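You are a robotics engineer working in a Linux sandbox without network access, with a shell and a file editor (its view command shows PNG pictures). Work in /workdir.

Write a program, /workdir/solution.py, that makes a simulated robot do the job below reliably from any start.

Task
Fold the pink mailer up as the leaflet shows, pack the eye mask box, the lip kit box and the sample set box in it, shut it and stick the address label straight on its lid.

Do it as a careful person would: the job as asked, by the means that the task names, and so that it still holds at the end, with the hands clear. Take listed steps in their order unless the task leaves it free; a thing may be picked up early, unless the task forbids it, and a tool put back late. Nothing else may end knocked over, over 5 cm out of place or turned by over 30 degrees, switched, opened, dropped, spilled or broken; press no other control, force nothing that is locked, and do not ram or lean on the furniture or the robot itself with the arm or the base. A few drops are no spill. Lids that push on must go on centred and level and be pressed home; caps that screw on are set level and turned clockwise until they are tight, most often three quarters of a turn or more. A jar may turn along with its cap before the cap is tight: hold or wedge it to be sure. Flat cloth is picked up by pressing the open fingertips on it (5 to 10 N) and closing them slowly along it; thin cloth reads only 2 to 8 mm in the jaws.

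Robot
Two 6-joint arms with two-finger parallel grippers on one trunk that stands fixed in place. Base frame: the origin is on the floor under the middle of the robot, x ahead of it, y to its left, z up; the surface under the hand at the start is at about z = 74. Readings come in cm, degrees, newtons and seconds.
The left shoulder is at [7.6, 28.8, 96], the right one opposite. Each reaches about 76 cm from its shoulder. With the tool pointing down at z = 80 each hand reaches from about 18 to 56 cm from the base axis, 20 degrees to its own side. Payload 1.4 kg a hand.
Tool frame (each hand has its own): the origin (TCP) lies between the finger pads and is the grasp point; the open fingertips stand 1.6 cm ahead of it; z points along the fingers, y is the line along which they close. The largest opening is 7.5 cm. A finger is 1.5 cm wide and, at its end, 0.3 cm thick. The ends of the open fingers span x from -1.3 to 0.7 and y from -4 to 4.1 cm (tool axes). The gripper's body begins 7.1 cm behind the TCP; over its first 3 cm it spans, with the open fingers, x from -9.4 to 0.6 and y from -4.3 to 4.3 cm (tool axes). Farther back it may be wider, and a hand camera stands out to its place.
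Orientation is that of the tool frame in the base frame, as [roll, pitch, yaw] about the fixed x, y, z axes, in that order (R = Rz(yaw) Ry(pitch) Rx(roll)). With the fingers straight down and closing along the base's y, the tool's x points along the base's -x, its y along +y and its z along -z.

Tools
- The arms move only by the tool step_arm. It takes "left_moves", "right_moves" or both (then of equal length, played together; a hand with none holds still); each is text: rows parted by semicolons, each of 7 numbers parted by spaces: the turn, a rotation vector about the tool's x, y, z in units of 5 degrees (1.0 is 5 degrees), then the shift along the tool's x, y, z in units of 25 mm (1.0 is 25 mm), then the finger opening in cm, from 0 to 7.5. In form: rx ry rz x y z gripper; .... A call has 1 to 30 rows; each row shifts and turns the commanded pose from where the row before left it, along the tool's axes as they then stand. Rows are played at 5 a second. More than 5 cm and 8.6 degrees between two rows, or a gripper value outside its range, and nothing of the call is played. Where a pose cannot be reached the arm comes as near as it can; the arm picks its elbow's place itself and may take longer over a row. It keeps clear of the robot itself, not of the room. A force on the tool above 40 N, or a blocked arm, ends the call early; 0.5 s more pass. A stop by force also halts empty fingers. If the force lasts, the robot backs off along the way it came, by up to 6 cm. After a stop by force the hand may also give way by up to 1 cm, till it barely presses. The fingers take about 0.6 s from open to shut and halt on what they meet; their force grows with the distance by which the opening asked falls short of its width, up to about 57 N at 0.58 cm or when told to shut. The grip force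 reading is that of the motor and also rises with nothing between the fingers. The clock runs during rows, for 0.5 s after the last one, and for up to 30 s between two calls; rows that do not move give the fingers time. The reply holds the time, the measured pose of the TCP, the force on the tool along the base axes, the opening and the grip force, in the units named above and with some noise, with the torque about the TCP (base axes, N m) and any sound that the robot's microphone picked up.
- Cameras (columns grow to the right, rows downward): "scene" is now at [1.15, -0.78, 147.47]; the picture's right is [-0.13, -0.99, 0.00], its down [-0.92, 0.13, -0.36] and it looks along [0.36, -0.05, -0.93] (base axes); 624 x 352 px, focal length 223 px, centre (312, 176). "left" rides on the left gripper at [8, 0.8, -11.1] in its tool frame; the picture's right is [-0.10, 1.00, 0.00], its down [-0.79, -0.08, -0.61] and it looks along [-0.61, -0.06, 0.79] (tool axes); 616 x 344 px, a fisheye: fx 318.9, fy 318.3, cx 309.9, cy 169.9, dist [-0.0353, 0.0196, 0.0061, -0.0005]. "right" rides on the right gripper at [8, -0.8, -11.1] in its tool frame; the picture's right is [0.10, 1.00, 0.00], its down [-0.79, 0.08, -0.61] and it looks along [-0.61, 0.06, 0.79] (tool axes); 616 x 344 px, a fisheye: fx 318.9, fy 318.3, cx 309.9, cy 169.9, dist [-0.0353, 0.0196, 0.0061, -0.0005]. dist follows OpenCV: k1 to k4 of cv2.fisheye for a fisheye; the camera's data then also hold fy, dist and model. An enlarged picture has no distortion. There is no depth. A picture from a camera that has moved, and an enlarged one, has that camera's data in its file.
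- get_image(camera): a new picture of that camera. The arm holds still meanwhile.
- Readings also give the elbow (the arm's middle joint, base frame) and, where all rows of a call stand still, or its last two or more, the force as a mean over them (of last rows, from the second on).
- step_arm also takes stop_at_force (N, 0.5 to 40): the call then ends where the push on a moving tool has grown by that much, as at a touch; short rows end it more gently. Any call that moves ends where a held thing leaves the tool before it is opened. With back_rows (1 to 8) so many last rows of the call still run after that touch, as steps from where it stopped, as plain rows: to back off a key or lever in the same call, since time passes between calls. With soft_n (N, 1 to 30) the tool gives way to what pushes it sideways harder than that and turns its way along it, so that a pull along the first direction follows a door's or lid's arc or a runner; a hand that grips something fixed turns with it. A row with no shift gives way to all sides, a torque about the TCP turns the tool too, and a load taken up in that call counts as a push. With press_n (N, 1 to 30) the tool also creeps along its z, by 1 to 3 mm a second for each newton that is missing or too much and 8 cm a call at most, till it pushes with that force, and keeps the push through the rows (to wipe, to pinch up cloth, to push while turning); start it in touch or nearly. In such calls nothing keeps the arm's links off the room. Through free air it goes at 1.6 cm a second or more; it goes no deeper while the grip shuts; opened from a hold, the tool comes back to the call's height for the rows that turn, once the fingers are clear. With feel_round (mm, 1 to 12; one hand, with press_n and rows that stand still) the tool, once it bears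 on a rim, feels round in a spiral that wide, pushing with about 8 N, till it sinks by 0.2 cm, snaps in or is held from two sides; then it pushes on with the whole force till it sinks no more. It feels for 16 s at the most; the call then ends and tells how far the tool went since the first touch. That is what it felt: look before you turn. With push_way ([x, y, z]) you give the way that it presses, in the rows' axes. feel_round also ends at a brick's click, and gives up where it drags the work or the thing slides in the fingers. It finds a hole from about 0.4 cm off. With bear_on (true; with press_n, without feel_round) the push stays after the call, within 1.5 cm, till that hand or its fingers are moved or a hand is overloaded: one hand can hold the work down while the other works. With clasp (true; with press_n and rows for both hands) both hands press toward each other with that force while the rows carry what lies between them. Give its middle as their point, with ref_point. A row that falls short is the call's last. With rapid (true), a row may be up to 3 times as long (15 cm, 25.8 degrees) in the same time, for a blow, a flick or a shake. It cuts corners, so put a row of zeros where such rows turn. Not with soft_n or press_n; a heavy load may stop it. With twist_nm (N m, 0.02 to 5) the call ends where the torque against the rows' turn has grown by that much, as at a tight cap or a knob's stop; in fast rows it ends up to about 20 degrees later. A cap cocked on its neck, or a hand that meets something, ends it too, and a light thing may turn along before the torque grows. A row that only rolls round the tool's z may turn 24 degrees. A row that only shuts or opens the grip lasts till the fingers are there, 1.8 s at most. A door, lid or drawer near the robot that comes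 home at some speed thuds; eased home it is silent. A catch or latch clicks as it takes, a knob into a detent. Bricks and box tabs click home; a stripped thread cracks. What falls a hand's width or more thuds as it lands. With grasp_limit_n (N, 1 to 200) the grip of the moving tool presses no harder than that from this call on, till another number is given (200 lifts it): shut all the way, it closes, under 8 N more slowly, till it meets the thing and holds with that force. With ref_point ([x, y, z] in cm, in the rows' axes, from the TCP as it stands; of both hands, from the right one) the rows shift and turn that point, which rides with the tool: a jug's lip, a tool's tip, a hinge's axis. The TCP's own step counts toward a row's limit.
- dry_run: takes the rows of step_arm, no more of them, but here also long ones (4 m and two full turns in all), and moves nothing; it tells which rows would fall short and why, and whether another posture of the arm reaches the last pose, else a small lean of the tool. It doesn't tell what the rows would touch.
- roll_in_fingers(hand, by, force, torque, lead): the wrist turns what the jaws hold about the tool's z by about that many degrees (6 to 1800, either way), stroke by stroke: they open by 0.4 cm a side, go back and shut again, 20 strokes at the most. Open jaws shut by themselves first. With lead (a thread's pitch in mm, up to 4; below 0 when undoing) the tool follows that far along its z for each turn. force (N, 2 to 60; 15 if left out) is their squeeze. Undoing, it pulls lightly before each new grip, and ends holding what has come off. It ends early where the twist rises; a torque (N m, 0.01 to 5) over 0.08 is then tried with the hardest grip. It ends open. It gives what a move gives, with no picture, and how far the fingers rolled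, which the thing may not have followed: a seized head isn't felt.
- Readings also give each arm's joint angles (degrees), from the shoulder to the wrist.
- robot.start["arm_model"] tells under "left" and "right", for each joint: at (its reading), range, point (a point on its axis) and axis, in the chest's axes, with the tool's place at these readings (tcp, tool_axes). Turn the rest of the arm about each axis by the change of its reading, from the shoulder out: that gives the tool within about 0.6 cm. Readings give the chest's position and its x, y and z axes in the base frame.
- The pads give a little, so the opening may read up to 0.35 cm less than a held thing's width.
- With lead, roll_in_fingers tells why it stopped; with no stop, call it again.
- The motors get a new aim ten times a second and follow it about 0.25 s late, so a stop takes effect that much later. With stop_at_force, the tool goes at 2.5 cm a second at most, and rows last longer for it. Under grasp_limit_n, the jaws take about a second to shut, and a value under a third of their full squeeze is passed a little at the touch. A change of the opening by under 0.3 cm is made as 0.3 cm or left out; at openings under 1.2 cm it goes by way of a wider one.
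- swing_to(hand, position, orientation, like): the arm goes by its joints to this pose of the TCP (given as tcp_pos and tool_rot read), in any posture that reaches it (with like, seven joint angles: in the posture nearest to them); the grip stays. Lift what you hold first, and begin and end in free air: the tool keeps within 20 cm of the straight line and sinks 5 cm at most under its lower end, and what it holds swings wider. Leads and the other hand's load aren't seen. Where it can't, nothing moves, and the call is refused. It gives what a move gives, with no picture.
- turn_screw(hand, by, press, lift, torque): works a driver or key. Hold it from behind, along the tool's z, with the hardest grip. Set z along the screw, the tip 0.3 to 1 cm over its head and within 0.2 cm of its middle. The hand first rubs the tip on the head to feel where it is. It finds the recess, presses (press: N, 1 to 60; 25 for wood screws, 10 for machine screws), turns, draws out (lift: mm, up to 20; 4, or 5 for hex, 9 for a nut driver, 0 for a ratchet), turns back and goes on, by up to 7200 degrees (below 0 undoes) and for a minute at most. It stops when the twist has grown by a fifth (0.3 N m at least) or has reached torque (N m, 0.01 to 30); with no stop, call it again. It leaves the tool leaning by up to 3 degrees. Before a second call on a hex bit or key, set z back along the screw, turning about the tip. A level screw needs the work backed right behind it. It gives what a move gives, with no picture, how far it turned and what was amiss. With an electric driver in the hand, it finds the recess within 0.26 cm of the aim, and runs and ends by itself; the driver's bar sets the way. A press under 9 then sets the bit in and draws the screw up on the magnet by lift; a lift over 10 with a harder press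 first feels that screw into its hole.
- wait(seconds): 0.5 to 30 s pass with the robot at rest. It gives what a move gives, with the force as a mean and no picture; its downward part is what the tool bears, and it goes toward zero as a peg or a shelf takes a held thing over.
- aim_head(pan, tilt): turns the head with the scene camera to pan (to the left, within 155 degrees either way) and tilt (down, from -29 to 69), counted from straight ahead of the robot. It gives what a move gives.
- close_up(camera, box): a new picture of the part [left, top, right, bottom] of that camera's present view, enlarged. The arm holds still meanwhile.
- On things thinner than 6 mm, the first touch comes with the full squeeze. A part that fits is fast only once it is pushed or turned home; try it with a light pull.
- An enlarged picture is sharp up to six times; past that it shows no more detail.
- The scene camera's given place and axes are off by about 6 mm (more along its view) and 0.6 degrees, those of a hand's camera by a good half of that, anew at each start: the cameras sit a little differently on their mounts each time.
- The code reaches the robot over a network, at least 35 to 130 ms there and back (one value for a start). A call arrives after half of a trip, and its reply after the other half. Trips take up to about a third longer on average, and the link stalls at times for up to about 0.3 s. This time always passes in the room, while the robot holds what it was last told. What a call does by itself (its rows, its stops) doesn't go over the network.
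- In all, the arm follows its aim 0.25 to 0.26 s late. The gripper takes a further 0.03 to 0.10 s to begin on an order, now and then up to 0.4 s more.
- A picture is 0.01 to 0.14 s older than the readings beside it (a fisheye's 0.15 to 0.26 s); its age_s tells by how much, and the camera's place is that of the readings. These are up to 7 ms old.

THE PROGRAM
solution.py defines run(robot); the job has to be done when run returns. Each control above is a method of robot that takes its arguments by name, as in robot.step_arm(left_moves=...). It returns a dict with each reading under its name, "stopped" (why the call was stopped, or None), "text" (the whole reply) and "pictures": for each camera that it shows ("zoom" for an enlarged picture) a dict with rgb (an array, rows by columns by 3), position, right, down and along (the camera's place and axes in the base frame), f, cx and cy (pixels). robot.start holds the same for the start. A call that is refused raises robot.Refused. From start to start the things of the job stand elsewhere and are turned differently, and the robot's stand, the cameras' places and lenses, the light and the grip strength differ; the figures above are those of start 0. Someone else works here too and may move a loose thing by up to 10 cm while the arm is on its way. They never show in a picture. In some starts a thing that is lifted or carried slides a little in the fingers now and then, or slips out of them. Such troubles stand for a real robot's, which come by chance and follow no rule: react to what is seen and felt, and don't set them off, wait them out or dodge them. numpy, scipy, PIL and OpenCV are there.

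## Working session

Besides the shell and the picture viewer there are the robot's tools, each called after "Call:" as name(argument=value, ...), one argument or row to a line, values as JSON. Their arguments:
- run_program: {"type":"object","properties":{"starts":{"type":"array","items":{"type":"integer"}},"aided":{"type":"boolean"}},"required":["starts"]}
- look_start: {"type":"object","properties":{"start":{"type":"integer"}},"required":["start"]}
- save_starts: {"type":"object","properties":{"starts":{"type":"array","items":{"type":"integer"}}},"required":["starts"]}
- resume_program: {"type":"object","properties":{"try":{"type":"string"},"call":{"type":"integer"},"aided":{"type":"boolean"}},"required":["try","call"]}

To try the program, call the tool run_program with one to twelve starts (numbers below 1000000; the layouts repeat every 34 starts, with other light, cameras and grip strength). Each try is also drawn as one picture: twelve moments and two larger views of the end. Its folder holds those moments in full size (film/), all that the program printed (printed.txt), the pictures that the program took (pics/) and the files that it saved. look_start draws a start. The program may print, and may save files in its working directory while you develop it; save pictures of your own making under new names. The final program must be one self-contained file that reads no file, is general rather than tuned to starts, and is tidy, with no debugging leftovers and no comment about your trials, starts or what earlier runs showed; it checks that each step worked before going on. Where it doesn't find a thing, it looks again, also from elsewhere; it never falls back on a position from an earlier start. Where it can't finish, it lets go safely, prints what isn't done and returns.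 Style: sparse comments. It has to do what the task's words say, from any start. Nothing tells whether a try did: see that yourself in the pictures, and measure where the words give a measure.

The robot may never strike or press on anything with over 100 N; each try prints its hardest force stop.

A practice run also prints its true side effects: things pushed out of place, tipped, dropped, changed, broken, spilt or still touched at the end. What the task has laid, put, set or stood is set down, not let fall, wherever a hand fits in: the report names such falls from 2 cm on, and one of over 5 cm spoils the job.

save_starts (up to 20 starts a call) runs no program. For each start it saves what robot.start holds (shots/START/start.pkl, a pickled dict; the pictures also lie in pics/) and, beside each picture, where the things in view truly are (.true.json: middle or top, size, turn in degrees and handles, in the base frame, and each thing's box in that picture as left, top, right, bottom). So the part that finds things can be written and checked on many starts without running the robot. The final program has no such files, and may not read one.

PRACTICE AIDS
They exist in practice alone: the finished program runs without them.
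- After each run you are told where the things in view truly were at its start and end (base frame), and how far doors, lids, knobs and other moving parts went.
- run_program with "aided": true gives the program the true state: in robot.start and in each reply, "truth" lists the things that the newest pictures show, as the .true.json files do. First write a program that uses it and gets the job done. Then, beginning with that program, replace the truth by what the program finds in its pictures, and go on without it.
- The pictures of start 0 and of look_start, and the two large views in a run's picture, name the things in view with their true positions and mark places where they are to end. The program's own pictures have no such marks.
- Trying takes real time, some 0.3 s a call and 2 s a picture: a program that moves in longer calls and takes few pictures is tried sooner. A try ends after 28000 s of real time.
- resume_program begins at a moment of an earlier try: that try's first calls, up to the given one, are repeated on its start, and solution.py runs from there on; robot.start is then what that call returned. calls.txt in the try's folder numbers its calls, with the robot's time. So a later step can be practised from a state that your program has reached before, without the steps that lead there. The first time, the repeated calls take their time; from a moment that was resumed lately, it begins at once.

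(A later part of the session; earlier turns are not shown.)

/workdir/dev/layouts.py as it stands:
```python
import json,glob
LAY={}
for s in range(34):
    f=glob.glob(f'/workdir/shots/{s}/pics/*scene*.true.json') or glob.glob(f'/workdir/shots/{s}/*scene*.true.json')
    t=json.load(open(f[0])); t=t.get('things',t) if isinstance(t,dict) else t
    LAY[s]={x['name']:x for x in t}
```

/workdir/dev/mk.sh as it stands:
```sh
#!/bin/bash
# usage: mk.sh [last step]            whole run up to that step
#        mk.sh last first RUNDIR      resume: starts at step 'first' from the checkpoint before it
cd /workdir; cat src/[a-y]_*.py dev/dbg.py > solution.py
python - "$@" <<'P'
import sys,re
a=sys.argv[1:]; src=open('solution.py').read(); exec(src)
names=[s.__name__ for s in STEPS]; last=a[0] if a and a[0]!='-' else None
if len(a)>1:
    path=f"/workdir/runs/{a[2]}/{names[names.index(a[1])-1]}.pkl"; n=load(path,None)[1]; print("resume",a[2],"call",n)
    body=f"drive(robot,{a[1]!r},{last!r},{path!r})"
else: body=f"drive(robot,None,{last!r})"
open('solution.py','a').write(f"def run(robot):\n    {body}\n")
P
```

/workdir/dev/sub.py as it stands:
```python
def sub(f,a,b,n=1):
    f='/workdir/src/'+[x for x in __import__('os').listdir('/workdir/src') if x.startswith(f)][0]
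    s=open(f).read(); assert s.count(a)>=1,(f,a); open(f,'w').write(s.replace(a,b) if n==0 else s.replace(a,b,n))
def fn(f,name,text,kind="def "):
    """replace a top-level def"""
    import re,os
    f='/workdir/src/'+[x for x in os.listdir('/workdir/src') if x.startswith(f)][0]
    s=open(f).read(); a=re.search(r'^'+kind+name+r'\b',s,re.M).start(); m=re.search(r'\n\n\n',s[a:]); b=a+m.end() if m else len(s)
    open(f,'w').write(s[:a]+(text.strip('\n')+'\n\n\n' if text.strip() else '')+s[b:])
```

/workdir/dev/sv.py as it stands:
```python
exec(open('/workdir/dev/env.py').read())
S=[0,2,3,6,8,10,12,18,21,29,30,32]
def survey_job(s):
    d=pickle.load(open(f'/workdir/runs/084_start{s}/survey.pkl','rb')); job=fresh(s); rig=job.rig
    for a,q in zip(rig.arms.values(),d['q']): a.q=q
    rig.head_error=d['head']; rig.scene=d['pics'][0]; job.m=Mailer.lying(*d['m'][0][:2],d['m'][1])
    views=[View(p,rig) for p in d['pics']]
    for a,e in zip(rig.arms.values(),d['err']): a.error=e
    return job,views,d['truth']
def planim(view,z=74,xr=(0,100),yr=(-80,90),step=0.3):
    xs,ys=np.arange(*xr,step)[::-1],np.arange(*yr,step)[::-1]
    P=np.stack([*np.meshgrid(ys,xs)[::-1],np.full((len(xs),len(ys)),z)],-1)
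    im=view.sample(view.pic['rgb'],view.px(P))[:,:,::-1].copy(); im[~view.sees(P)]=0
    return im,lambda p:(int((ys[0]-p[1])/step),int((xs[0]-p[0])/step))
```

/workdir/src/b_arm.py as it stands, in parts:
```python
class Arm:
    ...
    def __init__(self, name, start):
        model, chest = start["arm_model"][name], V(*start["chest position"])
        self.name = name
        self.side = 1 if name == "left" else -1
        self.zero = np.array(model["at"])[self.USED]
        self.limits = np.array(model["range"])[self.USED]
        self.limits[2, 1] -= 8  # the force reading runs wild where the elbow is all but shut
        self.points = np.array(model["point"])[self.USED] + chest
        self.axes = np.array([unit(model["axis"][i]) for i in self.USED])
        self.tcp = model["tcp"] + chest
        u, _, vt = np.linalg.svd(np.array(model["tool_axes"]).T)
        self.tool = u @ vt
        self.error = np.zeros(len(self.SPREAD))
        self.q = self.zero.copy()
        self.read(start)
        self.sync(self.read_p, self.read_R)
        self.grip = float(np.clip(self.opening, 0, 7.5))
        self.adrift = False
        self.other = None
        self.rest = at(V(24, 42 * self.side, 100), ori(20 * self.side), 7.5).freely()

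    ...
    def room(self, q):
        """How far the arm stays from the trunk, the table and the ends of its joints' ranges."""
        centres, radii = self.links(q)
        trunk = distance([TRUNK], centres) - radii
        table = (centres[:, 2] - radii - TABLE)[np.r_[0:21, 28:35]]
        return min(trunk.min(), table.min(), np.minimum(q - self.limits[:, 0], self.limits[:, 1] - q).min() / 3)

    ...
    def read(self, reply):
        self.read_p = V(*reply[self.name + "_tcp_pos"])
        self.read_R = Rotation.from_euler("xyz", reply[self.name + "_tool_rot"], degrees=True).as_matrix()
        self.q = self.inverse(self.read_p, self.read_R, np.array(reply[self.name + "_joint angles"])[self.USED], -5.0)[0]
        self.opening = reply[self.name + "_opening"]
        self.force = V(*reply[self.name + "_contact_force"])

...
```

```bash
cd /workdir && sed -i '/^View.sample=lambda/d' dev/dry.py && python - <<'E'
exec(open('/workdir/dev/sub.py').read())
sub('b_','''        self.limits[2, 1] -= 8  # the force reading runs wild where the elbow is all but shut
''','')
sub('b_','''        return min(trunk.min(), table.min(), np.minimum(q - self.limits[:, 0], self.limits[:, 1] - q).min() / 3)''',
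'''        # The force reading runs wild where the elbow is all but shut.
        joints = min(*(q - self.limits[:, 0]), *(self.limits[:, 1] - q), self.limits[2, 1] - 9 - q[2])
        return min(trunk.min(), table.min(), joints / 3)''')
E
(python dev/dry.py 3 5 > /tmp/d1.txt 2>&1 & python dev/dry.py 6 8 > /tmp/d2.txt 2>&1; wait); cat /tmp/d[12].txt | tail -12 | cut -c1-700
```

```text
== 3 sim 584s cpu 33s | places [ 0. -3.] -12 | shove right [ 45.74 -17.46  74.  ] [56.76 -6.37 74.  ] [40.19  2.94 74.  ] 151 | shove left [41.27 25.27 74.  ] [24.63  5.77 74.  ] [ 37.38 -10.62  74.  ] -171 | shove right [ 30.8  -32.03  74.  ] [ 55.28 -25.45  74.  ] [44.18 -6.84 74.  ] -127 | scooped 0 | plan wings [37.5  2. ] -87 2.3 | plan 2.8 (68, -12, 1) [42.  7.] -76
     ROOM push_ear:219 l 0.6; HIT pack:120 r mailer 0.1; GAP stick_label:152 0.4; GAP stick_label:155 0.6; GAP stick_label:156 0.8
== 5 sim 562s cpu 31s | places [-2.  0.] -16 | scooped 0 | plan wings [37.5  2. ] -87 2.3 | plan 1.9 (40, 24, -1) [42. -2.] -100
     BLANK raise_front_wall -0.0; ROOM push_ear:219 r 0.1; ROOM push_ear:220 r 0.4; ROOM push_ear:219 l 0.6; HIT pack:120 r mailer 0.1; HIT pack:134 r mailer 0.1
== 6 sim 560s cpu 29s | places [ 0. -4.] -10 | scooped 0 | plan wings [37.5  2. ] -87 2.3 | plan 3.0 (40, 12, -1) [42. -2.] -115
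     ROOM push_ear:219 l 0.6; HIT pack:120 r mailer 0.1; HIT pack:134 r mailer 0.1
== 8 sim 575s cpu 34s | places [0. 0.] -4 | shove right [ 62.24 -15.06  74.  ] [ 46.55 -16.88  74.  ] [41.55  3.15 74.  ] -32 | shove right [58.65 -5.32 74.  ] [ 38.81 -20.61  74.  ] [34.7  -2.06 74.  ] -78 | scooped 0 | plan wings [39.  2.] -91 2.4 | plan 3.2 (60, -12, 1) [42.  7.] -76
     ROOM push_ear:219 l 0.6; HIT pack:120 r mailer 0.1; GAP stick_label:152 0.4; GAP stick_label:155 0.6; GAP stick_label:156 0.8
```

```bash
cd /workdir && dev/mk.sh
```

```text
(no output)
```

Call:
run_program(
  starts=[3,5,10,11,12,13,14,15,16,17,18,19],
  aided=true,
)

```text
start 3: the program ran to its end; ended at 773 s after 427 calls; force stops 4, the hardest at 57 N; side effects: parcel label is still touched; picture: runs/090_start3/film.png
truly, at the start (base frame, cm): pink mailer middle [41.5, 2.6, 74.1], turned 124.0 degrees; eye mask box middle [24.2, -31.2, 74.8], turned 8.0 degrees; pink mailer inside top [41.2, 2.4, 74.3], turned 124.0 degrees; lip kit box middle [45.0, -27.3, 74.8], turned -180.0 degrees; sample set box middle [55.2, -24.7, 74.8], turned -53.0 degrees; address label middle [29.7, 32.4, 81.5], turned -87.0 degrees; pink mailer right back ear middle [27.7, 7.4, 74.1], turned to 0.0 degrees (shut 90.0, open 0.0); pink mailer left lid wing middle [32.3, -16.1, 74.1], turned to 0.0 degrees (shut 90.0, open 0.0); pink mailer right lid wing middle [20.7, 1.5, 74.1], turned to 0.0 degrees (shut 90.0, open 0.0); pink mailer right outer wall middle [34.6, 13.1, 74.1], turned to -0.0 degrees (shut 90.0, open 0.0); pink mailer right wall top middle [32.7, 16.0, 74.1], turned to 0.0 degrees (shut 90.0, open 0.0); pink mailer right inner wall middle [30.8, 18.8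, 74.1], turned to 0.0 degrees (shut 90.0, open 0.0); pink mailer back wall middle [34.0, -2.4, 74.1], turned to -0.0 degrees (shut 90.0, open 0.0); pink mailer left back ear middle [40.5, -12.0, 74.1], turned to 0.0 degrees (shut 90.0, open 0.0); pink mailer lid middle [26.5, -7.3, 74.1], turned to -0.0 degrees (shut 90.0, open 0.0); pink mailer tuck flap middle [19.4, -12.0, 74.1], turned to -0.0 degrees (shut 90.0, open 0.0)
truly, at the end (base frame, cm): address label middle [24.5, 18.9, 97.3], turned -32.0 degrees; label feeder middle [33.3, 32.7, 77.7], turned -87.0 degrees; pink mailer left wall top middle [42.8, 15.1, 80.5], turned to 82.5 degrees (shut 90.0, open 0.0); pink mailer left outer wall middle [42.8, 15.5, 77.3], turned to 89.6 degrees (shut 90.0, open 0.0); pink mailer left lid wing middle [43.1, 13.8, 77.9], turned to 103.1 degrees (shut 90.0, open 0.0); pink mailer left inner wall middle [42.9, 14.8, 77.4], turned to 96.8 degrees (shut 90.0, open 0.0); pink mailer front wall middle [38.2, 5.4, 77.3], turned to 89.3 degrees (shut 90.0, open 0.0); pink mailer tuck flap middle [38.5, 5.4, 77.2], turned to 88.3 degrees (shut 90.0, open 0.0); pink mailer lid middle [44.1, 6.2, 80.2], turned to 91.3 degrees (shut 90.0, open 0.0); pink mailer right wall top middle [45.3, -2.7, 80.5], turned to 80.5 degrees (shut 90.0, open 0.0); pink mailer back wall middle [49.9, 7.0, 77.3], turned to 91.0 degrees (shut 90.0, open 0.0); pink mailer right lid wing middle [45.2, -1.4, 77.9], turned to 103.3 degrees (shut 90.0, open 0.0); pink mailer right inner wall middle [45.3, -2.4, 77.5], turned to 98.7 degrees (shut 90.0, open 0.0); pink mailer right outer wall middle [45.4, -3.1, 77.3], turned to 89.6 degrees (shut 90.0, open 0.0)
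truly, parts that move: pink mailer right back ear turns from 90 (shut) to 0 (open) degrees: 0 at the start, -2.6 to 152.8 on the way, 89.5 at the end; pink mailer left lid wing turns from 90 (shut) to 0 (open) degrees: 0 at the start, -1.4 to 172 on the way, 103.1 at the end; pink mailer right lid wing turns from 90 (shut) to 0 (open) degrees: 0 at the start, -15.2 to 172 on the way, 103.3 at the end; pink mailer right outer wall turns from 90 (shut) to 0 (open) degrees: -0 at the start, -3.4 to 90.4 on the way, 89.6 at the end; pink mailer right wall top turns from 90 (shut) to 0 (open) degrees: 0 at the start, 0 to 98.6 on the way, 80.5 at the end; pink mailer right inner wall turns from 90 (shut) to 0 (open) degrees: 0 at the start, 0 to 109.1 on the way, 98.7 at the end; pink mailer back wall turns from 90 (shut) to 0 (open) degrees: -0 at the start, -0.2 to 138.9 on the way, 91 at the end; pink mailer left back ear turns from 90 (shut) to 0 (open) degrees: 0 at the start, -1 to 168.5 on the way, 89.5 at the end
FAILED stick_label Failed('the address label was not found') call 426 ['drive:2317', 'stick_label:2205', 'take_label:2180', 'find:1210']

start 5: the program ran to its end; ended at 309 s after 159 calls; force stops 0; side effects: parcel right front ear is still touched; parcel right back ear is still touched; picture: runs/090_start5/film.png
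truly, at the start (base frame, cm): pink mailer middle [33.0, -2.2, 74.1], turned -109.0 degrees; eye mask box middle [24.2, -36.3, 74.8], turned 22.0 degrees; pink mailer inside top [33.3, -2.3, 74.3], turned -109.0 degrees; lip kit box middle [36.4, -29.7, 74.8], turned -155.0 degrees; sample set box middle [53.1, -34.4, 74.8], turned -57.0 degrees; address label middle [30.9, 36.2, 81.5], turned -103.0 degrees; pink mailer front wall middle [24.4, 0.7, 74.1], turned to 0.0 degrees (shut 90.0, open 0.0); pink mailer left front ear middle [28.2, 11.7, 74.1], turned to -0.0 degrees (shut 90.0, open 0.0); pink mailer right inner wall middle [26.7, -20.6, 74.1], turned to 0.0 degrees (shut 90.0, open 0.0); pink mailer right wall top middle [27.8, -17.3, 74.1], turned to 0.0 degrees (shut 90.0, open 0.0); pink mailer right back ear middle [37.7, -16.1, 74.1], turned to 0.0 degrees (shut 90.0, open 0.0); pink mailer right outer wall middle [29.0, -14.0, 74.1], turned to -0.0 degrees (shut 90.0, open 0.0); pink mailer left outer wall middle [37.0, 9.7, 74.1], turned to -0.0 degrees (shut 90.0, open 0.0); pink mailer left wall top middle [38.1, 13.0, 74.1], turned to 0.0 degrees (shut 90.0, open 0.0); pink mailer right lid wing middle [46.6, -17.9, 74.1], turned to 0.0 degrees (shut 90.0, open 0.0); pink mailer left inner wall middle [39.2, 16.2, 74.1], turned to 0.0 degrees (shut 90.0, open 0.0)
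truly, at the end (base frame, cm): pink mailer middle [39.7, -16.5, 74.2], turned -89.0 degrees; eye mask box middle [30.3, -44.6, 74.8], turned 0.0 degrees; pink mailer inside top [40.1, -16.5, 74.3], turned -89.0 degrees; lip kit box middle [52.2, -44.2, 74.8], turned 179.0 degrees; sample set box middle [41.0, -44.2, 74.8], turned 0.0 degrees; address label middle [30.9, 36.2, 81.5], turned -103.0 degrees; pink mailer left front ear middle [36.3, -7.2, 77.1], turned to 81.0 degrees (shut 90.0, open 0.0); pink mailer right front ear middle [36.5, -25.5, 77.1], turned to 92.1 degrees (shut 90.0, open 0.0); pink mailer right back ear middle [43.3, -25.4, 77.4], turned to 92.2 degrees (shut 90.0, open 0.0); pink mailer right outer wall middle [39.8, -29.0, 74.2], turned to 0.8 degrees (shut 90.0, open 0.0); pink mailer left outer wall middle [39.5, -4.0, 74.3], turned to 2.9 degrees (shut 90.0, open 0.0); pink mailer left back ear middle [43.1, -7.4, 77.4], turned to 88.1 degrees (shut 90.0, open 0.0); pink mailer left inner wall middle [39.5, -2.0, 78.1], turned to 17.0 degrees (shut 90.0, open 0.0); pink mailer left wall top middle [39.5, -0.9, 74.8], turned to 90.0 degrees (shut 90.0, open 0.0); pink mailer right wall top middle [39.8, -32.5, 74.2], turned to 0.5 degrees (shut 90.0, open 0.0); pink mailer front wall middle [33.8, -16.6, 77.3], turned to 90.7 degrees (shut 90.0, open 0.0)
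truly, parts that move: pink mailer front wall turns from 90 (shut) to 0 (open) degrees: 0 at the start, 0 to 90.9 on the way, 90.7 at the end; pink mailer left front ear turns from 90 (shut) to 0 (open) degrees: -0 at the start, -0 to 147.7 on the way, 81 at the end; pink mailer right inner wall turns from 90 (shut) to 0 (open) degrees: 0 at the start, 0 to 0.5 on the way, 0.4 at the end; pink mailer right wall top turns from 90 (shut) to 0 (open) degrees: 0 at the start, 0 to 0.6 on the way, 0.5 at the end; pink mailer right back ear turns from 90 (shut) to 0 (open) degrees: 0 at the start, -1.4 to 161.8 on the way, 92.2 at the end; pink mailer right outer wall turns from 90 (shut) to 0 (open) degrees: -0 at the start, -0.1 to 5.5 on the way, 0.8 at the end; pink mailer left outer wall turns from 90 (shut) to 0 (open) degrees: -0 at the start, -2.9 to 13.4 on the way, 2.9 at the end; pink mailer left wall top turns from 90 (shut) to 0 (open) degrees: 0 at the start, 0 to 155.7 on the way, 90 at the end
FAILED left_side Failed('a side wall did not click home') call 158 ['drive:2317', 'left_side:1859', 'roll_side:1853']

start 10: the program ran to its end; ended at 441 s after 246 calls; force stops 0; side effects: parcel left side is still touched; parcel left inner is still touched; picture: runs/090_start10/film.png
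truly, at the start (base frame, cm): pink mailer middle [34.0, 19.6, 74.1], turned -98.0 degrees; eye mask box middle [31.1, -13.4, 74.8], turned 109.0 degrees; pink mailer inside top [34.4, 19.6, 74.3], turned -98.0 degrees; lip kit box middle [32.4, -26.3, 74.8], turned -60.0 degrees; sample set box middle [54.7, -2.1, 74.8], turned 85.0 degrees; address label middle [34.7, 56.2, 81.5], turned -57.0 degrees; pink mailer left front ear middle [26.9, 32.4, 74.1], turned to -0.0 degrees (shut 90.0, open 0.0); pink mailer front wall middle [25.1, 20.9, 74.1], turned to -0.0 degrees (shut 90.0, open 0.0); pink mailer right inner wall middle [31.1, 0.4, 74.1], turned to 0.0 degrees (shut 90.0, open 0.0); pink mailer left outer wall middle [35.8, 32.0, 74.1], turned to -0.0 degrees (shut 90.0, open 0.0); pink mailer right wall top middle [31.6, 3.8, 74.1], turned to 0.0 degrees (shut 90.0, open 0.0); pink mailer left wall top middle [36.3, 35.4, 74.1], turned to 0.0 degrees (shut 90.0, open 0.0); pink mailer right outer wall middle [32.1, 7.2, 74.1], turned to -0.0 degrees (shut 90.0, open 0.0); pink mailer left inner wall middle [36.8, 38.8, 74.1], turned to 0.0 degrees (shut 90.0, open 0.0); pink mailer right front ear middle [23.4, 9.4, 74.1], turned to -0.0 degrees (shut 90.0, open 0.0); pink mailer left back ear middle [44.5, 29.8, 74.1], turned to 0.0 degrees (shut 90.0, open 0.0)
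truly, at the end (base frame, cm): pink mailer middle [39.1, 3.3, 74.1], turned -91.0 degrees; eye mask box middle [41.8, -33.1, 74.8], turned 179.0 degrees; pink mailer inside top [39.5, 3.3, 74.3], turned -91.0 degrees; lip kit box middle [30.1, -32.4, 74.8], turned -1.0 degrees; sample set box middle [53.1, -33.0, 74.8], turned 2.0 degrees; address label middle [34.7, 56.2, 81.5], turned -57.0 degrees; pink mailer left front ear middle [36.1, 12.3, 77.1], turned to 89.9 degrees (shut 90.0, open 0.0); pink mailer right front ear middle [35.7, -6.1, 77.1], turned to 79.8 degrees (shut 90.0, open 0.0); pink mailer left outer wall middle [39.3, 12.6, 77.3], turned to 90.4 degrees (shut 90.0, open 0.0); pink mailer left inner wall middle [39.3, 11.9, 77.4], turned to 96.9 degrees (shut 90.0, open 0.0); pink mailer left wall top middle [39.3, 12.2, 80.5], turned to 83.6 degrees (shut 90.0, open 0.0); pink mailer right outer wall middle [38.9, -9.2, 74.2], turned to 0.2 degrees (shut 90.0, open 0.0); pink mailer right back ear middle [42.3, -5.9, 77.2], turned to 88.1 degrees (shut 90.0, open 0.0); pink mailer right wall top middle [38.8, -12.7, 74.2], turned to 0.6 degrees (shut 90.0, open 0.0); pink mailer front wall middle [33.3, 3.4, 77.3], turned to 91.0 degrees (shut 90.0, open 0.0); pink mailer right inner wall middle [38.8, -16.2, 74.2], turned to 0.4 degrees (shut 90.0, open 0.0)
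truly, parts that move: pink mailer left front ear turns from 90 (shut) to 0 (open) degrees: -0 at the start, -0 to 149 on the way, 89.9 at the end; pink mailer front wall turns from 90 (shut) to 0 (open) degrees: -0 at the start, -0 to 91.3 on the way, 91 at the end; pink mailer right inner wall turns from 90 (shut) to 0 (open) degrees: 0 at the start, -0.1 to 0.5 on the way, 0.4 at the end; pink mailer left outer wall turns from 90 (shut) to 0 (open) degrees: -0 at the start, -0 to 90.5 on the way, 90.4 at the end; pink mailer right wall top turns from 90 (shut) to 0 (open) degrees: 0 at the start, -0.2 to 0.7 on the way, 0.6 at the end; pink mailer left wall top turns from 90 (shut) to 0 (open) degrees: 0 at the start, 0 to 99.4 on the way, 83.6 at the end; pink mailer right outer wall turns from 90 (shut) to 0 (open) degrees: -0 at the start, -2.4 to 2.8 on the way, 0.2 at the end; pink mailer left inner wall turns from 90 (shut) to 0 (open) degrees: 0 at the start, 0 to 110 on the way, 96.9 at the end
FAILED right_side Failed('a side wall did not click home') call 245 ['drive:2317', 'right_side:1873', 'roll_side:1853']

start 11: the program ran to its end; ended at 648 s after 309 calls; force stops 0; side effects: none; picture: runs/090_start11/film.png
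truly, at the start (base frame, cm): pink mailer middle [31.9, 8.6, 74.1], turned -102.0 degrees; eye mask box middle [34.5, -26.2, 74.8], turned 163.0 degrees; pink mailer inside top [32.3, 8.5, 74.3], turned -102.0 degrees; lip kit box middle [38.7, -14.8, 74.8], turned -117.0 degrees; sample set box middle [58.5, -19.5, 74.8], turned -55.0 degrees; address label middle [25.1, 46.1, 81.5], turned -114.0 degrees; pink mailer right inner wall middle [27.8, -10.4, 74.1], turned to 0.0 degrees (shut 90.0, open 0.0); pink mailer right wall top middle [28.5, -7.1, 74.1], turned to 0.0 degrees (shut 90.0, open 0.0); pink mailer right outer wall middle [29.3, -3.7, 74.1], turned to -0.0 degrees (shut 90.0, open 0.0); pink mailer right back ear middle [38.2, -4.7, 74.1], turned to 0.0 degrees (shut 90.0, open 0.0); pink mailer right front ear middle [20.7, -0.9, 74.1], turned to -0.0 degrees (shut 90.0, open 0.0); pink mailer left outer wall middle [34.5, 20.8, 74.1], turned to -0.0 degrees (shut 90.0, open 0.0); pink mailer left front ear middle [25.6, 21.8, 74.1], turned to -0.0 degrees (shut 90.0, open 0.0); pink mailer right lid wing middle [47.3, -5.5, 74.1], turned to 0.0 degrees (shut 90.0, open 0.0); pink mailer front wall middle [23.1, 10.5, 74.1], turned to 0.0 degrees (shut 90.0, open 0.0); pink mailer left wall top middle [35.3, 24.2, 74.1], turned to 0.0 degrees (shut 90.0, open 0.0)
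truly, at the end (base frame, cm): pink mailer middle [42.9, 6.1, 74.1], turned -83.0 degrees; address label middle [25.1, 46.1, 81.5], turned -114.0 degrees; pink mailer lid middle [43.0, 6.1, 80.2], turned to 91.3 degrees (shut 90.0, open 0.0); pink mailer left wall top middle [41.8, 15.1, 80.5], turned to 85.0 degrees (shut 90.0, open 0.0); pink mailer left lid wing middle [42.1, 13.7, 77.9], turned to 103.0 degrees (shut 90.0, open 0.0); pink mailer left inner wall middle [41.9, 14.7, 77.4], turned to 94.3 degrees (shut 90.0, open 0.0); pink mailer left outer wall middle [41.8, 15.4, 77.3], turned to 89.6 degrees (shut 90.0, open 0.0); pink mailer back wall middle [48.7, 6.8, 77.3], turned to 91.0 degrees (shut 90.0, open 0.0); pink mailer tuck flap middle [37.4, 5.4, 77.2], turned to 88.2 degrees (shut 90.0, open 0.0); pink mailer front wall middle [37.1, 5.4, 77.3], turned to 89.4 degrees (shut 90.0, open 0.0); pink mailer right lid wing middle [44.0, -1.5, 77.9], turned to 103.3 degrees (shut 90.0, open 0.0); pink mailer right wall top middle [44.1, -2.8, 80.5], turned to 80.8 degrees (shut 90.0, open 0.0); pink mailer right inner wall middle [44.0, -2.5, 77.5], turned to 98.5 degrees (shut 90.0, open 0.0); pink mailer right outer wall middle [44.1, -3.2, 77.3], turned to 89.6 degrees (shut 90.0, open 0.0); mailer leaflet middle [56.0, 46.1, 87.3], turned -93.0 degrees; label feeder middle [28.3, 44.6, 77.7], turned -114.0 degrees
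truly, parts that move: pink mailer right inner wall turns from 90 (shut) to 0 (open) degrees: 0 at the start, 0 to 106.4 on the way, 98.5 at the end; pink mailer right wall top turns from 90 (shut) to 0 (open) degrees: 0 at the start, 0 to 98.9 on the way, 80.8 at the end; pink mailer right outer wall turns from 90 (shut) to 0 (open) degrees: -0 at the start, -0 to 90.4 on the way, 89.6 at the end; pink mailer right back ear turns from 90 (shut) to 0 (open) degrees: 0 at the start, -1.2 to 152 on the way, 89.5 at the end; pink mailer right front ear turns from 90 (shut) to 0 (open) degrees: -0 at the start, -0 to 172 on the way, 89.5 at the end; pink mailer left outer wall turns from 90 (shut) to 0 (open) degrees: -0 at the start, -1 to 90.4 on the way, 89.6 at the end; pink mailer left front ear turns from 90 (shut) to 0 (open) degrees: -0 at the start, -0 to 147.7 on the way, 89.5 at the end; pink mailer right lid wing turns from 90 (shut) to 0 (open) degrees: 0 at the start, -13.8 to 172 on the way, 103.3 at the end
FAILED tuck_in Failed('the lid did not stay shut') call 308 ['drive:2317', 'tuck_in:2062']

start 12: the program ran to its end; ended at 310 s after 157 calls; force stops 0; side effects: parcel right back ear is still touched; parcel left dust is still touched; parcel left inner is still touched; picture: runs/090_start12/film.png
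truly, at the start (base frame, cm): pink mailer middle [38.6, 5.5, 74.1], turned -127.0 degrees; eye mask box middle [31.8, -35.0, 74.8], turned -57.0 degrees; pink mailer inside top [38.9, 5.2, 74.3], turned -127.0 degrees; lip kit box middle [45.5, -26.2, 74.8], turned 126.0 degrees; sample set box middle [32.3, -23.3, 74.8], turned -89.0 degrees; address label middle [23.9, 45.1, 81.5], turned -78.0 degrees; pink mailer front wall middle [31.4, 10.9, 74.1], turned to 0.0 degrees (shut 90.0, open 0.0); pink mailer right front ear middle [24.5, 1.5, 74.1], turned to -0.0 degrees (shut 90.0, open 0.0); pink mailer right outer wall middle [31.1, -4.5, 74.1], turned to -0.0 degrees (shut 90.0, open 0.0); pink mailer left front ear middle [38.5, 20.1, 74.1], turned to -0.0 degrees (shut 90.0, open 0.0); pink mailer left outer wall middle [46.1, 15.5, 74.1], turned to -0.0 degrees (shut 90.0, open 0.0); pink mailer back wall middle [45.8, 0.0, 74.1], turned to -0.0 degrees (shut 90.0, open 0.0); pink mailer right wall top middle [29.0, -7.3, 74.1], turned to 0.0 degrees (shut 90.0, open 0.0); pink mailer left wall top middle [48.2, 18.2, 74.1], turned to 0.0 degrees (shut 90.0, open 0.0); pink mailer right back ear middle [38.7, -9.2, 74.1], turned to 0.0 degrees (shut 90.0, open 0.0); pink mailer right inner wall middle [26.9, -10.0, 74.1], turned to 0.0 degrees (shut 90.0, open 0.0)
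truly, at the end (base frame, cm): pink mailer middle [37.8, -11.0, 74.2], turned -66.0 degrees; eye mask box middle [31.8, -35.0, 74.8], turned -57.0 degrees; pink mailer inside top [38.1, -10.9, 74.3], turned -66.0 degrees; lip kit box middle [43.1, -37.4, 74.8], turned -160.0 degrees; sample set box middle [53.7, -33.5, 74.8], turned -155.0 degrees; address label middle [23.9, 45.1, 81.5], turned -78.0 degrees; pink mailer right back ear middle [44.4, -16.3, 77.3], turned to 124.1 degrees (shut 90.0, open 0.0); pink mailer right outer wall middle [42.8, -22.4, 74.2], turned to 0.6 degrees (shut 90.0, open 0.0); pink mailer left wall top middle [32.0, 1.9, 78.7], turned to 36.5 degrees (shut 90.0, open 0.0); pink mailer back wall middle [43.4, -8.5, 77.3], turned to 85.4 degrees (shut 90.0, open 0.0); pink mailer right front ear middle [36.1, -21.6, 78.2], turned to 90.3 degrees (shut 90.0, open 0.0); pink mailer left outer wall middle [33.0, -0.3, 76.2], turned to 41.4 degrees (shut 90.0, open 0.0); pink mailer left inner wall middle [32.3, 1.3, 82.0], turned to 24.9 degrees (shut 90.0, open 0.0); pink mailer left back ear middle [37.3, -1.4, 77.4], turned to 90.5 degrees (shut 90.0, open 0.0); pink mailer front wall middle [30.6, -14.2, 76.6], turned to 50.5 degrees (shut 90.0, open 0.0); pink mailer right wall top middle [44.3, -25.6, 74.2], turned to 0.3 degrees (shut 90.0, open 0.0)
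truly, parts that move: pink mailer front wall turns from 90 (shut) to 0 (open) degrees: 0 at the start, 0 to 89 on the way, 50.5 at the end; pink mailer right front ear turns from 90 (shut) to 0 (open) degrees: -0 at the start, -0 to 172 on the way, 90.3 at the end; pink mailer right outer wall turns from 90 (shut) to 0 (open) degrees: -0 at the start, -0.5 to 0.9 on the way, 0.6 at the end; pink mailer left front ear turns from 90 (shut) to 0 (open) degrees: -0 at the start, -0 to 150.2 on the way, 86.7 at the end; pink mailer left outer wall turns from 90 (shut) to 0 (open) degrees: -0 at the start, -0 to 85.9 on the way, 41.4 at the end; pink mailer back wall turns from 90 (shut) to 0 (open) degrees: -0 at the start, -1.2 to 136.8 on the way, 85.4 at the end; pink mailer right wall top turns from 90 (shut) to 0 (open) degrees: 0 at the start, 0 to 0.4 on the way, 0.3 at the end; pink mailer left wall top turns from 90 (shut) to 0 (open) degrees: 0 at the start, 0 to 37.3 on the way, 36.5 at the end
FAILED left_side Failed('a side wall did not click home') call 156 ['drive:2317', 'left_side:1859', 'roll_side:1853']

start 13: the program ran to its end; ended at 587 s after 290 calls; force stops 0; side effects: none; picture: runs/090_start13/film.png
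truly, at the start (base frame, cm): pink mailer middle [41.2, 1.5, 74.1], turned -96.0 degrees; eye mask box middle [37.9, -34.9, 74.8], turned 92.0 degrees; pink mailer inside top [41.6, 1.4, 74.3], turned -96.0 degrees; lip kit box middle [46.6, -30.1, 74.8], turned 76.0 degrees; sample set box middle [55.6, -30.7, 74.8], turned -32.0 degrees; address label middle [40.5, 35.6, 81.5], turned -91.0 degrees; label feeder middle [44.1, 35.5, 77.7], turned -91.0 degrees; pink mailer left inner wall middle [43.2, 20.8, 74.1], turned to 0.0 degrees (shut 90.0, open 0.0); mailer leaflet middle [62.1, 40.4, 87.3], turned -89.0 degrees; pink mailer left wall top middle [42.9, 17.4, 74.1], turned to 0.0 degrees (shut 90.0, open 0.0); pink mailer left front ear middle [33.5, 14.0, 74.1], turned to -0.0 degrees (shut 90.0, open 0.0); pink mailer left outer wall middle [42.5, 13.9, 74.1], turned to -0.0 degrees (shut 90.0, open 0.0); pink mailer left back ear middle [51.3, 12.1, 74.1], turned to 0.0 degrees (shut 90.0, open 0.0)
truly, at the end (base frame, cm): pink mailer middle [43.1, 6.6, 74.1], turned -82.0 degrees; address label middle [40.5, 35.6, 81.5], turned -91.0 degrees; pink mailer lid middle [43.2, 6.6, 80.2], turned to 91.5 degrees (shut 90.0, open 0.0); pink mailer left wall top middle [41.9, 15.6, 80.5], turned to 84.6 degrees (shut 90.0, open 0.0); pink mailer left lid wing middle [42.2, 14.2, 77.9], turned to 103.1 degrees (shut 90.0, open 0.0); pink mailer left inner wall middle [42.0, 15.2, 77.4], turned to 94.7 degrees (shut 90.0, open 0.0); pink mailer back wall middle [48.9, 7.4, 77.3], turned to 90.8 degrees (shut 90.0, open 0.0); pink mailer left outer wall middle [41.9, 15.9, 77.3], turned to 89.6 degrees (shut 90.0, open 0.0); pink mailer tuck flap middle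 [37.5, 5.9, 77.2], turned to 88.1 degrees (shut 90.0, open 0.0); pink mailer front wall middle [37.2, 5.8, 77.3], turned to 89.4 degrees (shut 90.0, open 0.0); pink mailer right lid wing middle [44.2, -1.0, 77.9], turned to 103.3 degrees (shut 90.0, open 0.0); pink mailer right wall top middle [44.3, -2.3, 80.5], turned to 80.7 degrees (shut 90.0, open 0.0); pink mailer right inner wall middle [44.3, -1.9, 77.5], turned to 98.5 degrees (shut 90.0, open 0.0); pink mailer right outer wall middle [44.4, -2.6, 77.3], turned to 89.6 degrees (shut 90.0, open 0.0); label feeder middle [44.1, 35.5, 77.7], turned -91.0 degrees; mailer leaflet middle [62.1, 40.4, 87.3], turned -89.0 degrees
truly, parts that move: pink mailer left inner wall turns from 90 (shut) to 0 (open) degrees: 0 at the start, 0 to 104.3 on the way, 94.7 at the end; pink mailer left wall top turns from 90 (shut) to 0 (open) degrees: 0 at the start, 0 to 99.3 on the way, 84.6 at the end; pink mailer left front ear turns from 90 (shut) to 0 (open) degrees: -0 at the start, -0.5 to 145 on the way, 89.5 at the end; pink mailer left outer wall turns from 90 (shut) to 0 (open) degrees: -0 at the start, -0 to 90.5 on the way, 89.6 at the end; pink mailer left back ear turns from 90 (shut) to 0 (open) degrees: 0 at the start, -0.8 to 157.3 on the way, 89.5 at the end; pink mailer front wall turns from 90 (shut) to 0 (open) degrees: 0 at the start, 0 to 89.9 on the way, 89.4 at the end; pink mailer right front ear turns from 90 (shut) to 0 (open) degrees: -0 at the start, -0 to 172 on the way, 89.5 at the end; pink mailer right outer wall turns from 90 (shut) to 0 (open) degrees: -0 at the start, -0 to 90.4 on the way, 89.6 at the end
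FAILED tuck_in Failed('the lid did not stay shut') call 289 ['drive:2317', 'tuck_in:2062']

start 14: the program ran to its end; ended at 615 s after 319 calls; force stops 1, the hardest at 40 N; side effects: none; picture: runs/090_start14/film.png
truly, at the start (base frame, cm): pink mailer middle [36.2, 5.7, 74.1], turned -109.0 degrees; eye mask box middle [32.4, -28.8, 74.8], turned -92.0 degrees; pink mailer inside top [36.6, 5.6, 74.3], turned -109.0 degrees; lip kit box middle [55.9, -35.5, 74.8], turned -119.0 degrees; sample set box middle [47.4, -22.1, 74.8], turned 94.0 degrees; address label middle [45.2, 46.8, 81.5], turned -76.0 degrees; pink mailer left front ear middle [31.6, 19.7, 74.1], turned to -0.0 degrees (shut 90.0, open 0.0); pink mailer front wall middle [27.7, 8.7, 74.1], turned to 0.0 degrees (shut 90.0, open 0.0); pink mailer left outer wall middle [40.3, 17.5, 74.1], turned to -0.0 degrees (shut 90.0, open 0.0); pink mailer left wall top middle [41.5, 20.8, 74.1], turned to 0.0 degrees (shut 90.0, open 0.0); pink mailer left inner wall middle [42.6, 24.0, 74.1], turned to 0.0 degrees (shut 90.0, open 0.0); pink mailer right front ear middle [23.9, -2.3, 74.1], turned to -0.0 degrees (shut 90.0, open 0.0); pink mailer left back ear middle [48.5, 13.7, 74.1], turned to 0.0 degrees (shut 90.0, open 0.0); pink mailer back wall middle [44.7, 2.7, 74.1], turned to -0.0 degrees (shut 90.0, open 0.0); pink mailer right outer wall middle [32.0, -6.1, 74.1], turned to -0.0 degrees (shut 90.0, open 0.0); pink mailer right wall top middle [30.9, -9.3, 74.1], turned to 0.0 degrees (shut 90.0, open 0.0)
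truly, at the end (base frame, cm): pink mailer middle [43.8, 6.5, 74.1], turned -82.0 degrees; address label middle [44.0, 4.5, 80.4], turned -82.0 degrees; label feeder middle [48.7, 47.6, 77.7], turned -76.0 degrees; pink mailer left wall top middle [42.5, 15.4, 80.5], turned to 83.4 degrees (shut 90.0, open 0.0); pink mailer left outer wall middle [42.5, 15.8, 77.3], turned to 89.6 degrees (shut 90.0, open 0.0); pink mailer left inner wall middle [42.6, 15.1, 77.4], turned to 95.9 degrees (shut 90.0, open 0.0); pink mailer left lid wing middle [42.8, 14.1, 77.9], turned to 103.1 degrees (shut 90.0, open 0.0)
truly, parts that move: pink mailer left front ear turns from 90 (shut) to 0 (open) degrees: -0 at the start, -0 to 152.9 on the way, 89.5 at the end; pink mailer front wall turns from 90 (shut) to 0 (open) degrees: 0 at the start, 0 to 89.5 on the way, 89.4 at the end; pink mailer left outer wall turns from 90 (shut) to 0 (open) degrees: -0 at the start, -0 to 90.4 on the way, 89.6 at the end; pink mailer left wall top turns from 90 (shut) to 0 (open) degrees: 0 at the start, 0 to 99.2 on the way, 83.4 at the end; pink mailer left inner wall turns from 90 (shut) to 0 (open) degrees: 0 at the start, 0 to 111.1 on the way, 95.9 at the end; pink mailer right front ear turns from 90 (shut) to 0 (open) degrees: -0 at the start, -0 to 172 on the way, 89.5 at the end; pink mailer left back ear turns from 90 (shut) to 0 (open) degrees: 0 at the start, -1.1 to 160.4 on the way, 89.5 at the end; pink mailer back wall turns from 90 (shut) to 0 (open) degrees: -0 at the start, -1.3 to 137.4 on the way, 91 at the end
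DONE

start 15: the program ran to its end; ended at 399 s after 176 calls; force stops 1, the hardest at 40 N; side effects: parcel right back ear is still touched; picture: runs/090_start15/film.png
truly, at the start (base frame, cm): pink mailer middle [35.6, 5.3, 74.1], turned -76.0 degrees; eye mask box middle [36.7, -26.2, 74.8], turned -53.0 degrees; pink mailer inside top [36.0, 5.4, 74.3], turned -76.0 degrees; lip kit box middle [51.4, -26.2, 74.8], turned 109.0 degrees; sample set box middle [55.5, -15.7, 74.8], turned 99.0 degrees; address label middle [33.4, 37.5, 81.5], turned -75.0 degrees; pink mailer left outer wall middle [32.7, 17.5, 74.1], turned to -0.0 degrees (shut 90.0, open 0.0); pink mailer left front ear middle [24.2, 14.5, 74.1], turned to -0.0 degrees (shut 90.0, open 0.0); pink mailer front wall middle [26.9, 3.2, 74.1], turned to 0.0 degrees (shut 90.0, open 0.0); pink mailer left wall top middle [31.8, 20.8, 74.1], turned to 0.0 degrees (shut 90.0, open 0.0); pink mailer left back ear middle [41.5, 18.7, 74.1], turned to 0.0 degrees (shut 90.0, open 0.0); pink mailer left inner wall middle [31.0, 24.2, 74.1], turned to 0.0 degrees (shut 90.0, open 0.0); pink mailer back wall middle [44.4, 7.5, 74.1], turned to -0.0 degrees (shut 90.0, open 0.0); pink mailer right outer wall middle [38.6, -6.8, 74.1], turned to -0.0 degrees (shut 90.0, open 0.0); pink mailer right front ear middle [29.7, -8.1, 74.1], turned to -0.0 degrees (shut 90.0, open 0.0); pink mailer left lid wing middle [50.6, 19.8, 74.1], turned to 0.0 degrees (shut 90.0, open 0.0)
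truly, at the end (base frame, cm): pink mailer middle [37.8, -10.5, 74.2], turned -68.0 degrees; eye mask box middle [30.3, -34.8, 74.8], turned 0.0 degrees; pink mailer inside top [38.2, -10.4, 74.3], turned -68.0 degrees; lip kit box middle [41.9, -36.3, 74.8], turned 166.0 degrees; sample set box middle [53.2, -34.7, 74.8], turned -1.0 degrees; address label middle [33.4, 37.5, 81.5], turned -75.0 degrees; pink mailer right back ear middle [44.2, -16.4, 77.3], turned to 115.7 degrees (shut 90.0, open 0.0); pink mailer right front ear middle [35.9, -21.1, 78.2], turned to 88.7 degrees (shut 90.0, open 0.0); pink mailer right outer wall middle [42.5, -22.1, 74.2], turned to 0.5 degrees (shut 90.0, open 0.0); pink mailer back wall middle [43.5, -8.2, 77.3], turned to 86.8 degrees (shut 90.0, open 0.0); pink mailer right wall top middle [43.8, -25.3, 74.2], turned to 0.9 degrees (shut 90.0, open 0.0); pink mailer front wall middle [30.5, -13.5, 76.6], turned to 50.4 degrees (shut 90.0, open 0.0); pink mailer right lid wing middle [48.3, -17.6, 86.2], turned to -8.2 degrees (shut 90.0, open 0.0); pink mailer lid middle [44.0, -8.0, 86.2], turned to -1.0 degrees (shut 90.0, open 0.0); pink mailer right inner wall middle [45.1, -28.5, 74.3], turned to 0.9 degrees (shut 90.0, open 0.0); pink mailer left back ear middle [37.5, 0.5, 77.3], turned to 58.4 degrees (shut 90.0, open 0.0)
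truly, parts that move: pink mailer left outer wall turns from 90 (shut) to 0 (open) degrees: -0 at the start, -0.3 to 1.1 on the way, -0 at the end; pink mailer left front ear turns from 90 (shut) to 0 (open) degrees: -0 at the start, -0 to 1.4 on the way, 0.4 at the end; pink mailer front wall turns from 90 (shut) to 0 (open) degrees: 0 at the start, 0 to 88.8 on the way, 50.4 at the end; pink mailer left wall top turns from 90 (shut) to 0 (open) degrees: 0 at the start, 0 to 1.2 on the way, 0.9 at the end; pink mailer left back ear turns from 90 (shut) to 0 (open) degrees: 0 at the start, -1 to 94.1 on the way, 58.4 at the end; pink mailer left inner wall turns from 90 (shut) to 0 (open) degrees: 0 at the start, 0 to 0.4 on the way, 0.3 at the end; pink mailer back wall turns from 90 (shut) to 0 (open) degrees: -0 at the start, -1 to 137.6 on the way, 86.8 at the end; pink mailer right outer wall turns from 90 (shut) to 0 (open) degrees: -0 at the start, -1.5 to 3.3 on the way, 0.5 at the end
FAILED left_side Failed('an ear does not stay folded') call 175 ['drive:2317', 'left_side:1858', 'fold_ears:1730']

start 16: the program ran to its end; ended at 348 s after 178 calls; force stops 0; side effects: parcel front is still touched; picture: runs/090_start16/film.png
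truly, at the start (base frame, cm): pink mailer middle [38.5, 1.8, 74.1], turned -108.0 degrees; eye mask box middle [42.0, -28.5, 74.8], turned 6.0 degrees; pink mailer inside top [38.8, 1.6, 74.3], turned -108.0 degrees; lip kit box middle [43.9, -38.6, 74.8], turned -135.0 degrees; sample set box middle [62.3, -21.2, 74.8], turned -142.0 degrees; address label middle [33.3, 36.9, 81.5], turned -114.0 degrees; pink mailer front wall middle [29.9, 4.6, 74.1], turned to 0.0 degrees (shut 90.0, open 0.0); pink mailer left front ear middle [33.7, 15.6, 74.1], turned to -0.0 degrees (shut 90.0, open 0.0); pink mailer left outer wall middle [42.4, 13.6, 74.1], turned to -0.0 degrees (shut 90.0, open 0.0); pink mailer left wall top middle [43.5, 16.9, 74.1], turned to 0.0 degrees (shut 90.0, open 0.0); pink mailer right front ear middle [26.3, -6.5, 74.1], turned to -0.0 degrees (shut 90.0, open 0.0); pink mailer right inner wall middle [32.3, -16.7, 74.1], turned to 0.0 degrees (shut 90.0, open 0.0); pink mailer left inner wall middle [44.6, 20.2, 74.1], turned to 0.0 degrees (shut 90.0, open 0.0); pink mailer back wall middle [47.1, -1.1, 74.1], turned to -0.0 degrees (shut 90.0, open 0.0); pink mailer right wall top middle [33.4, -13.4, 74.1], turned to 0.0 degrees (shut 90.0, open 0.0); pink mailer left back ear middle [50.6, 10.0, 74.1], turned to 0.0 degrees (shut 90.0, open 0.0)
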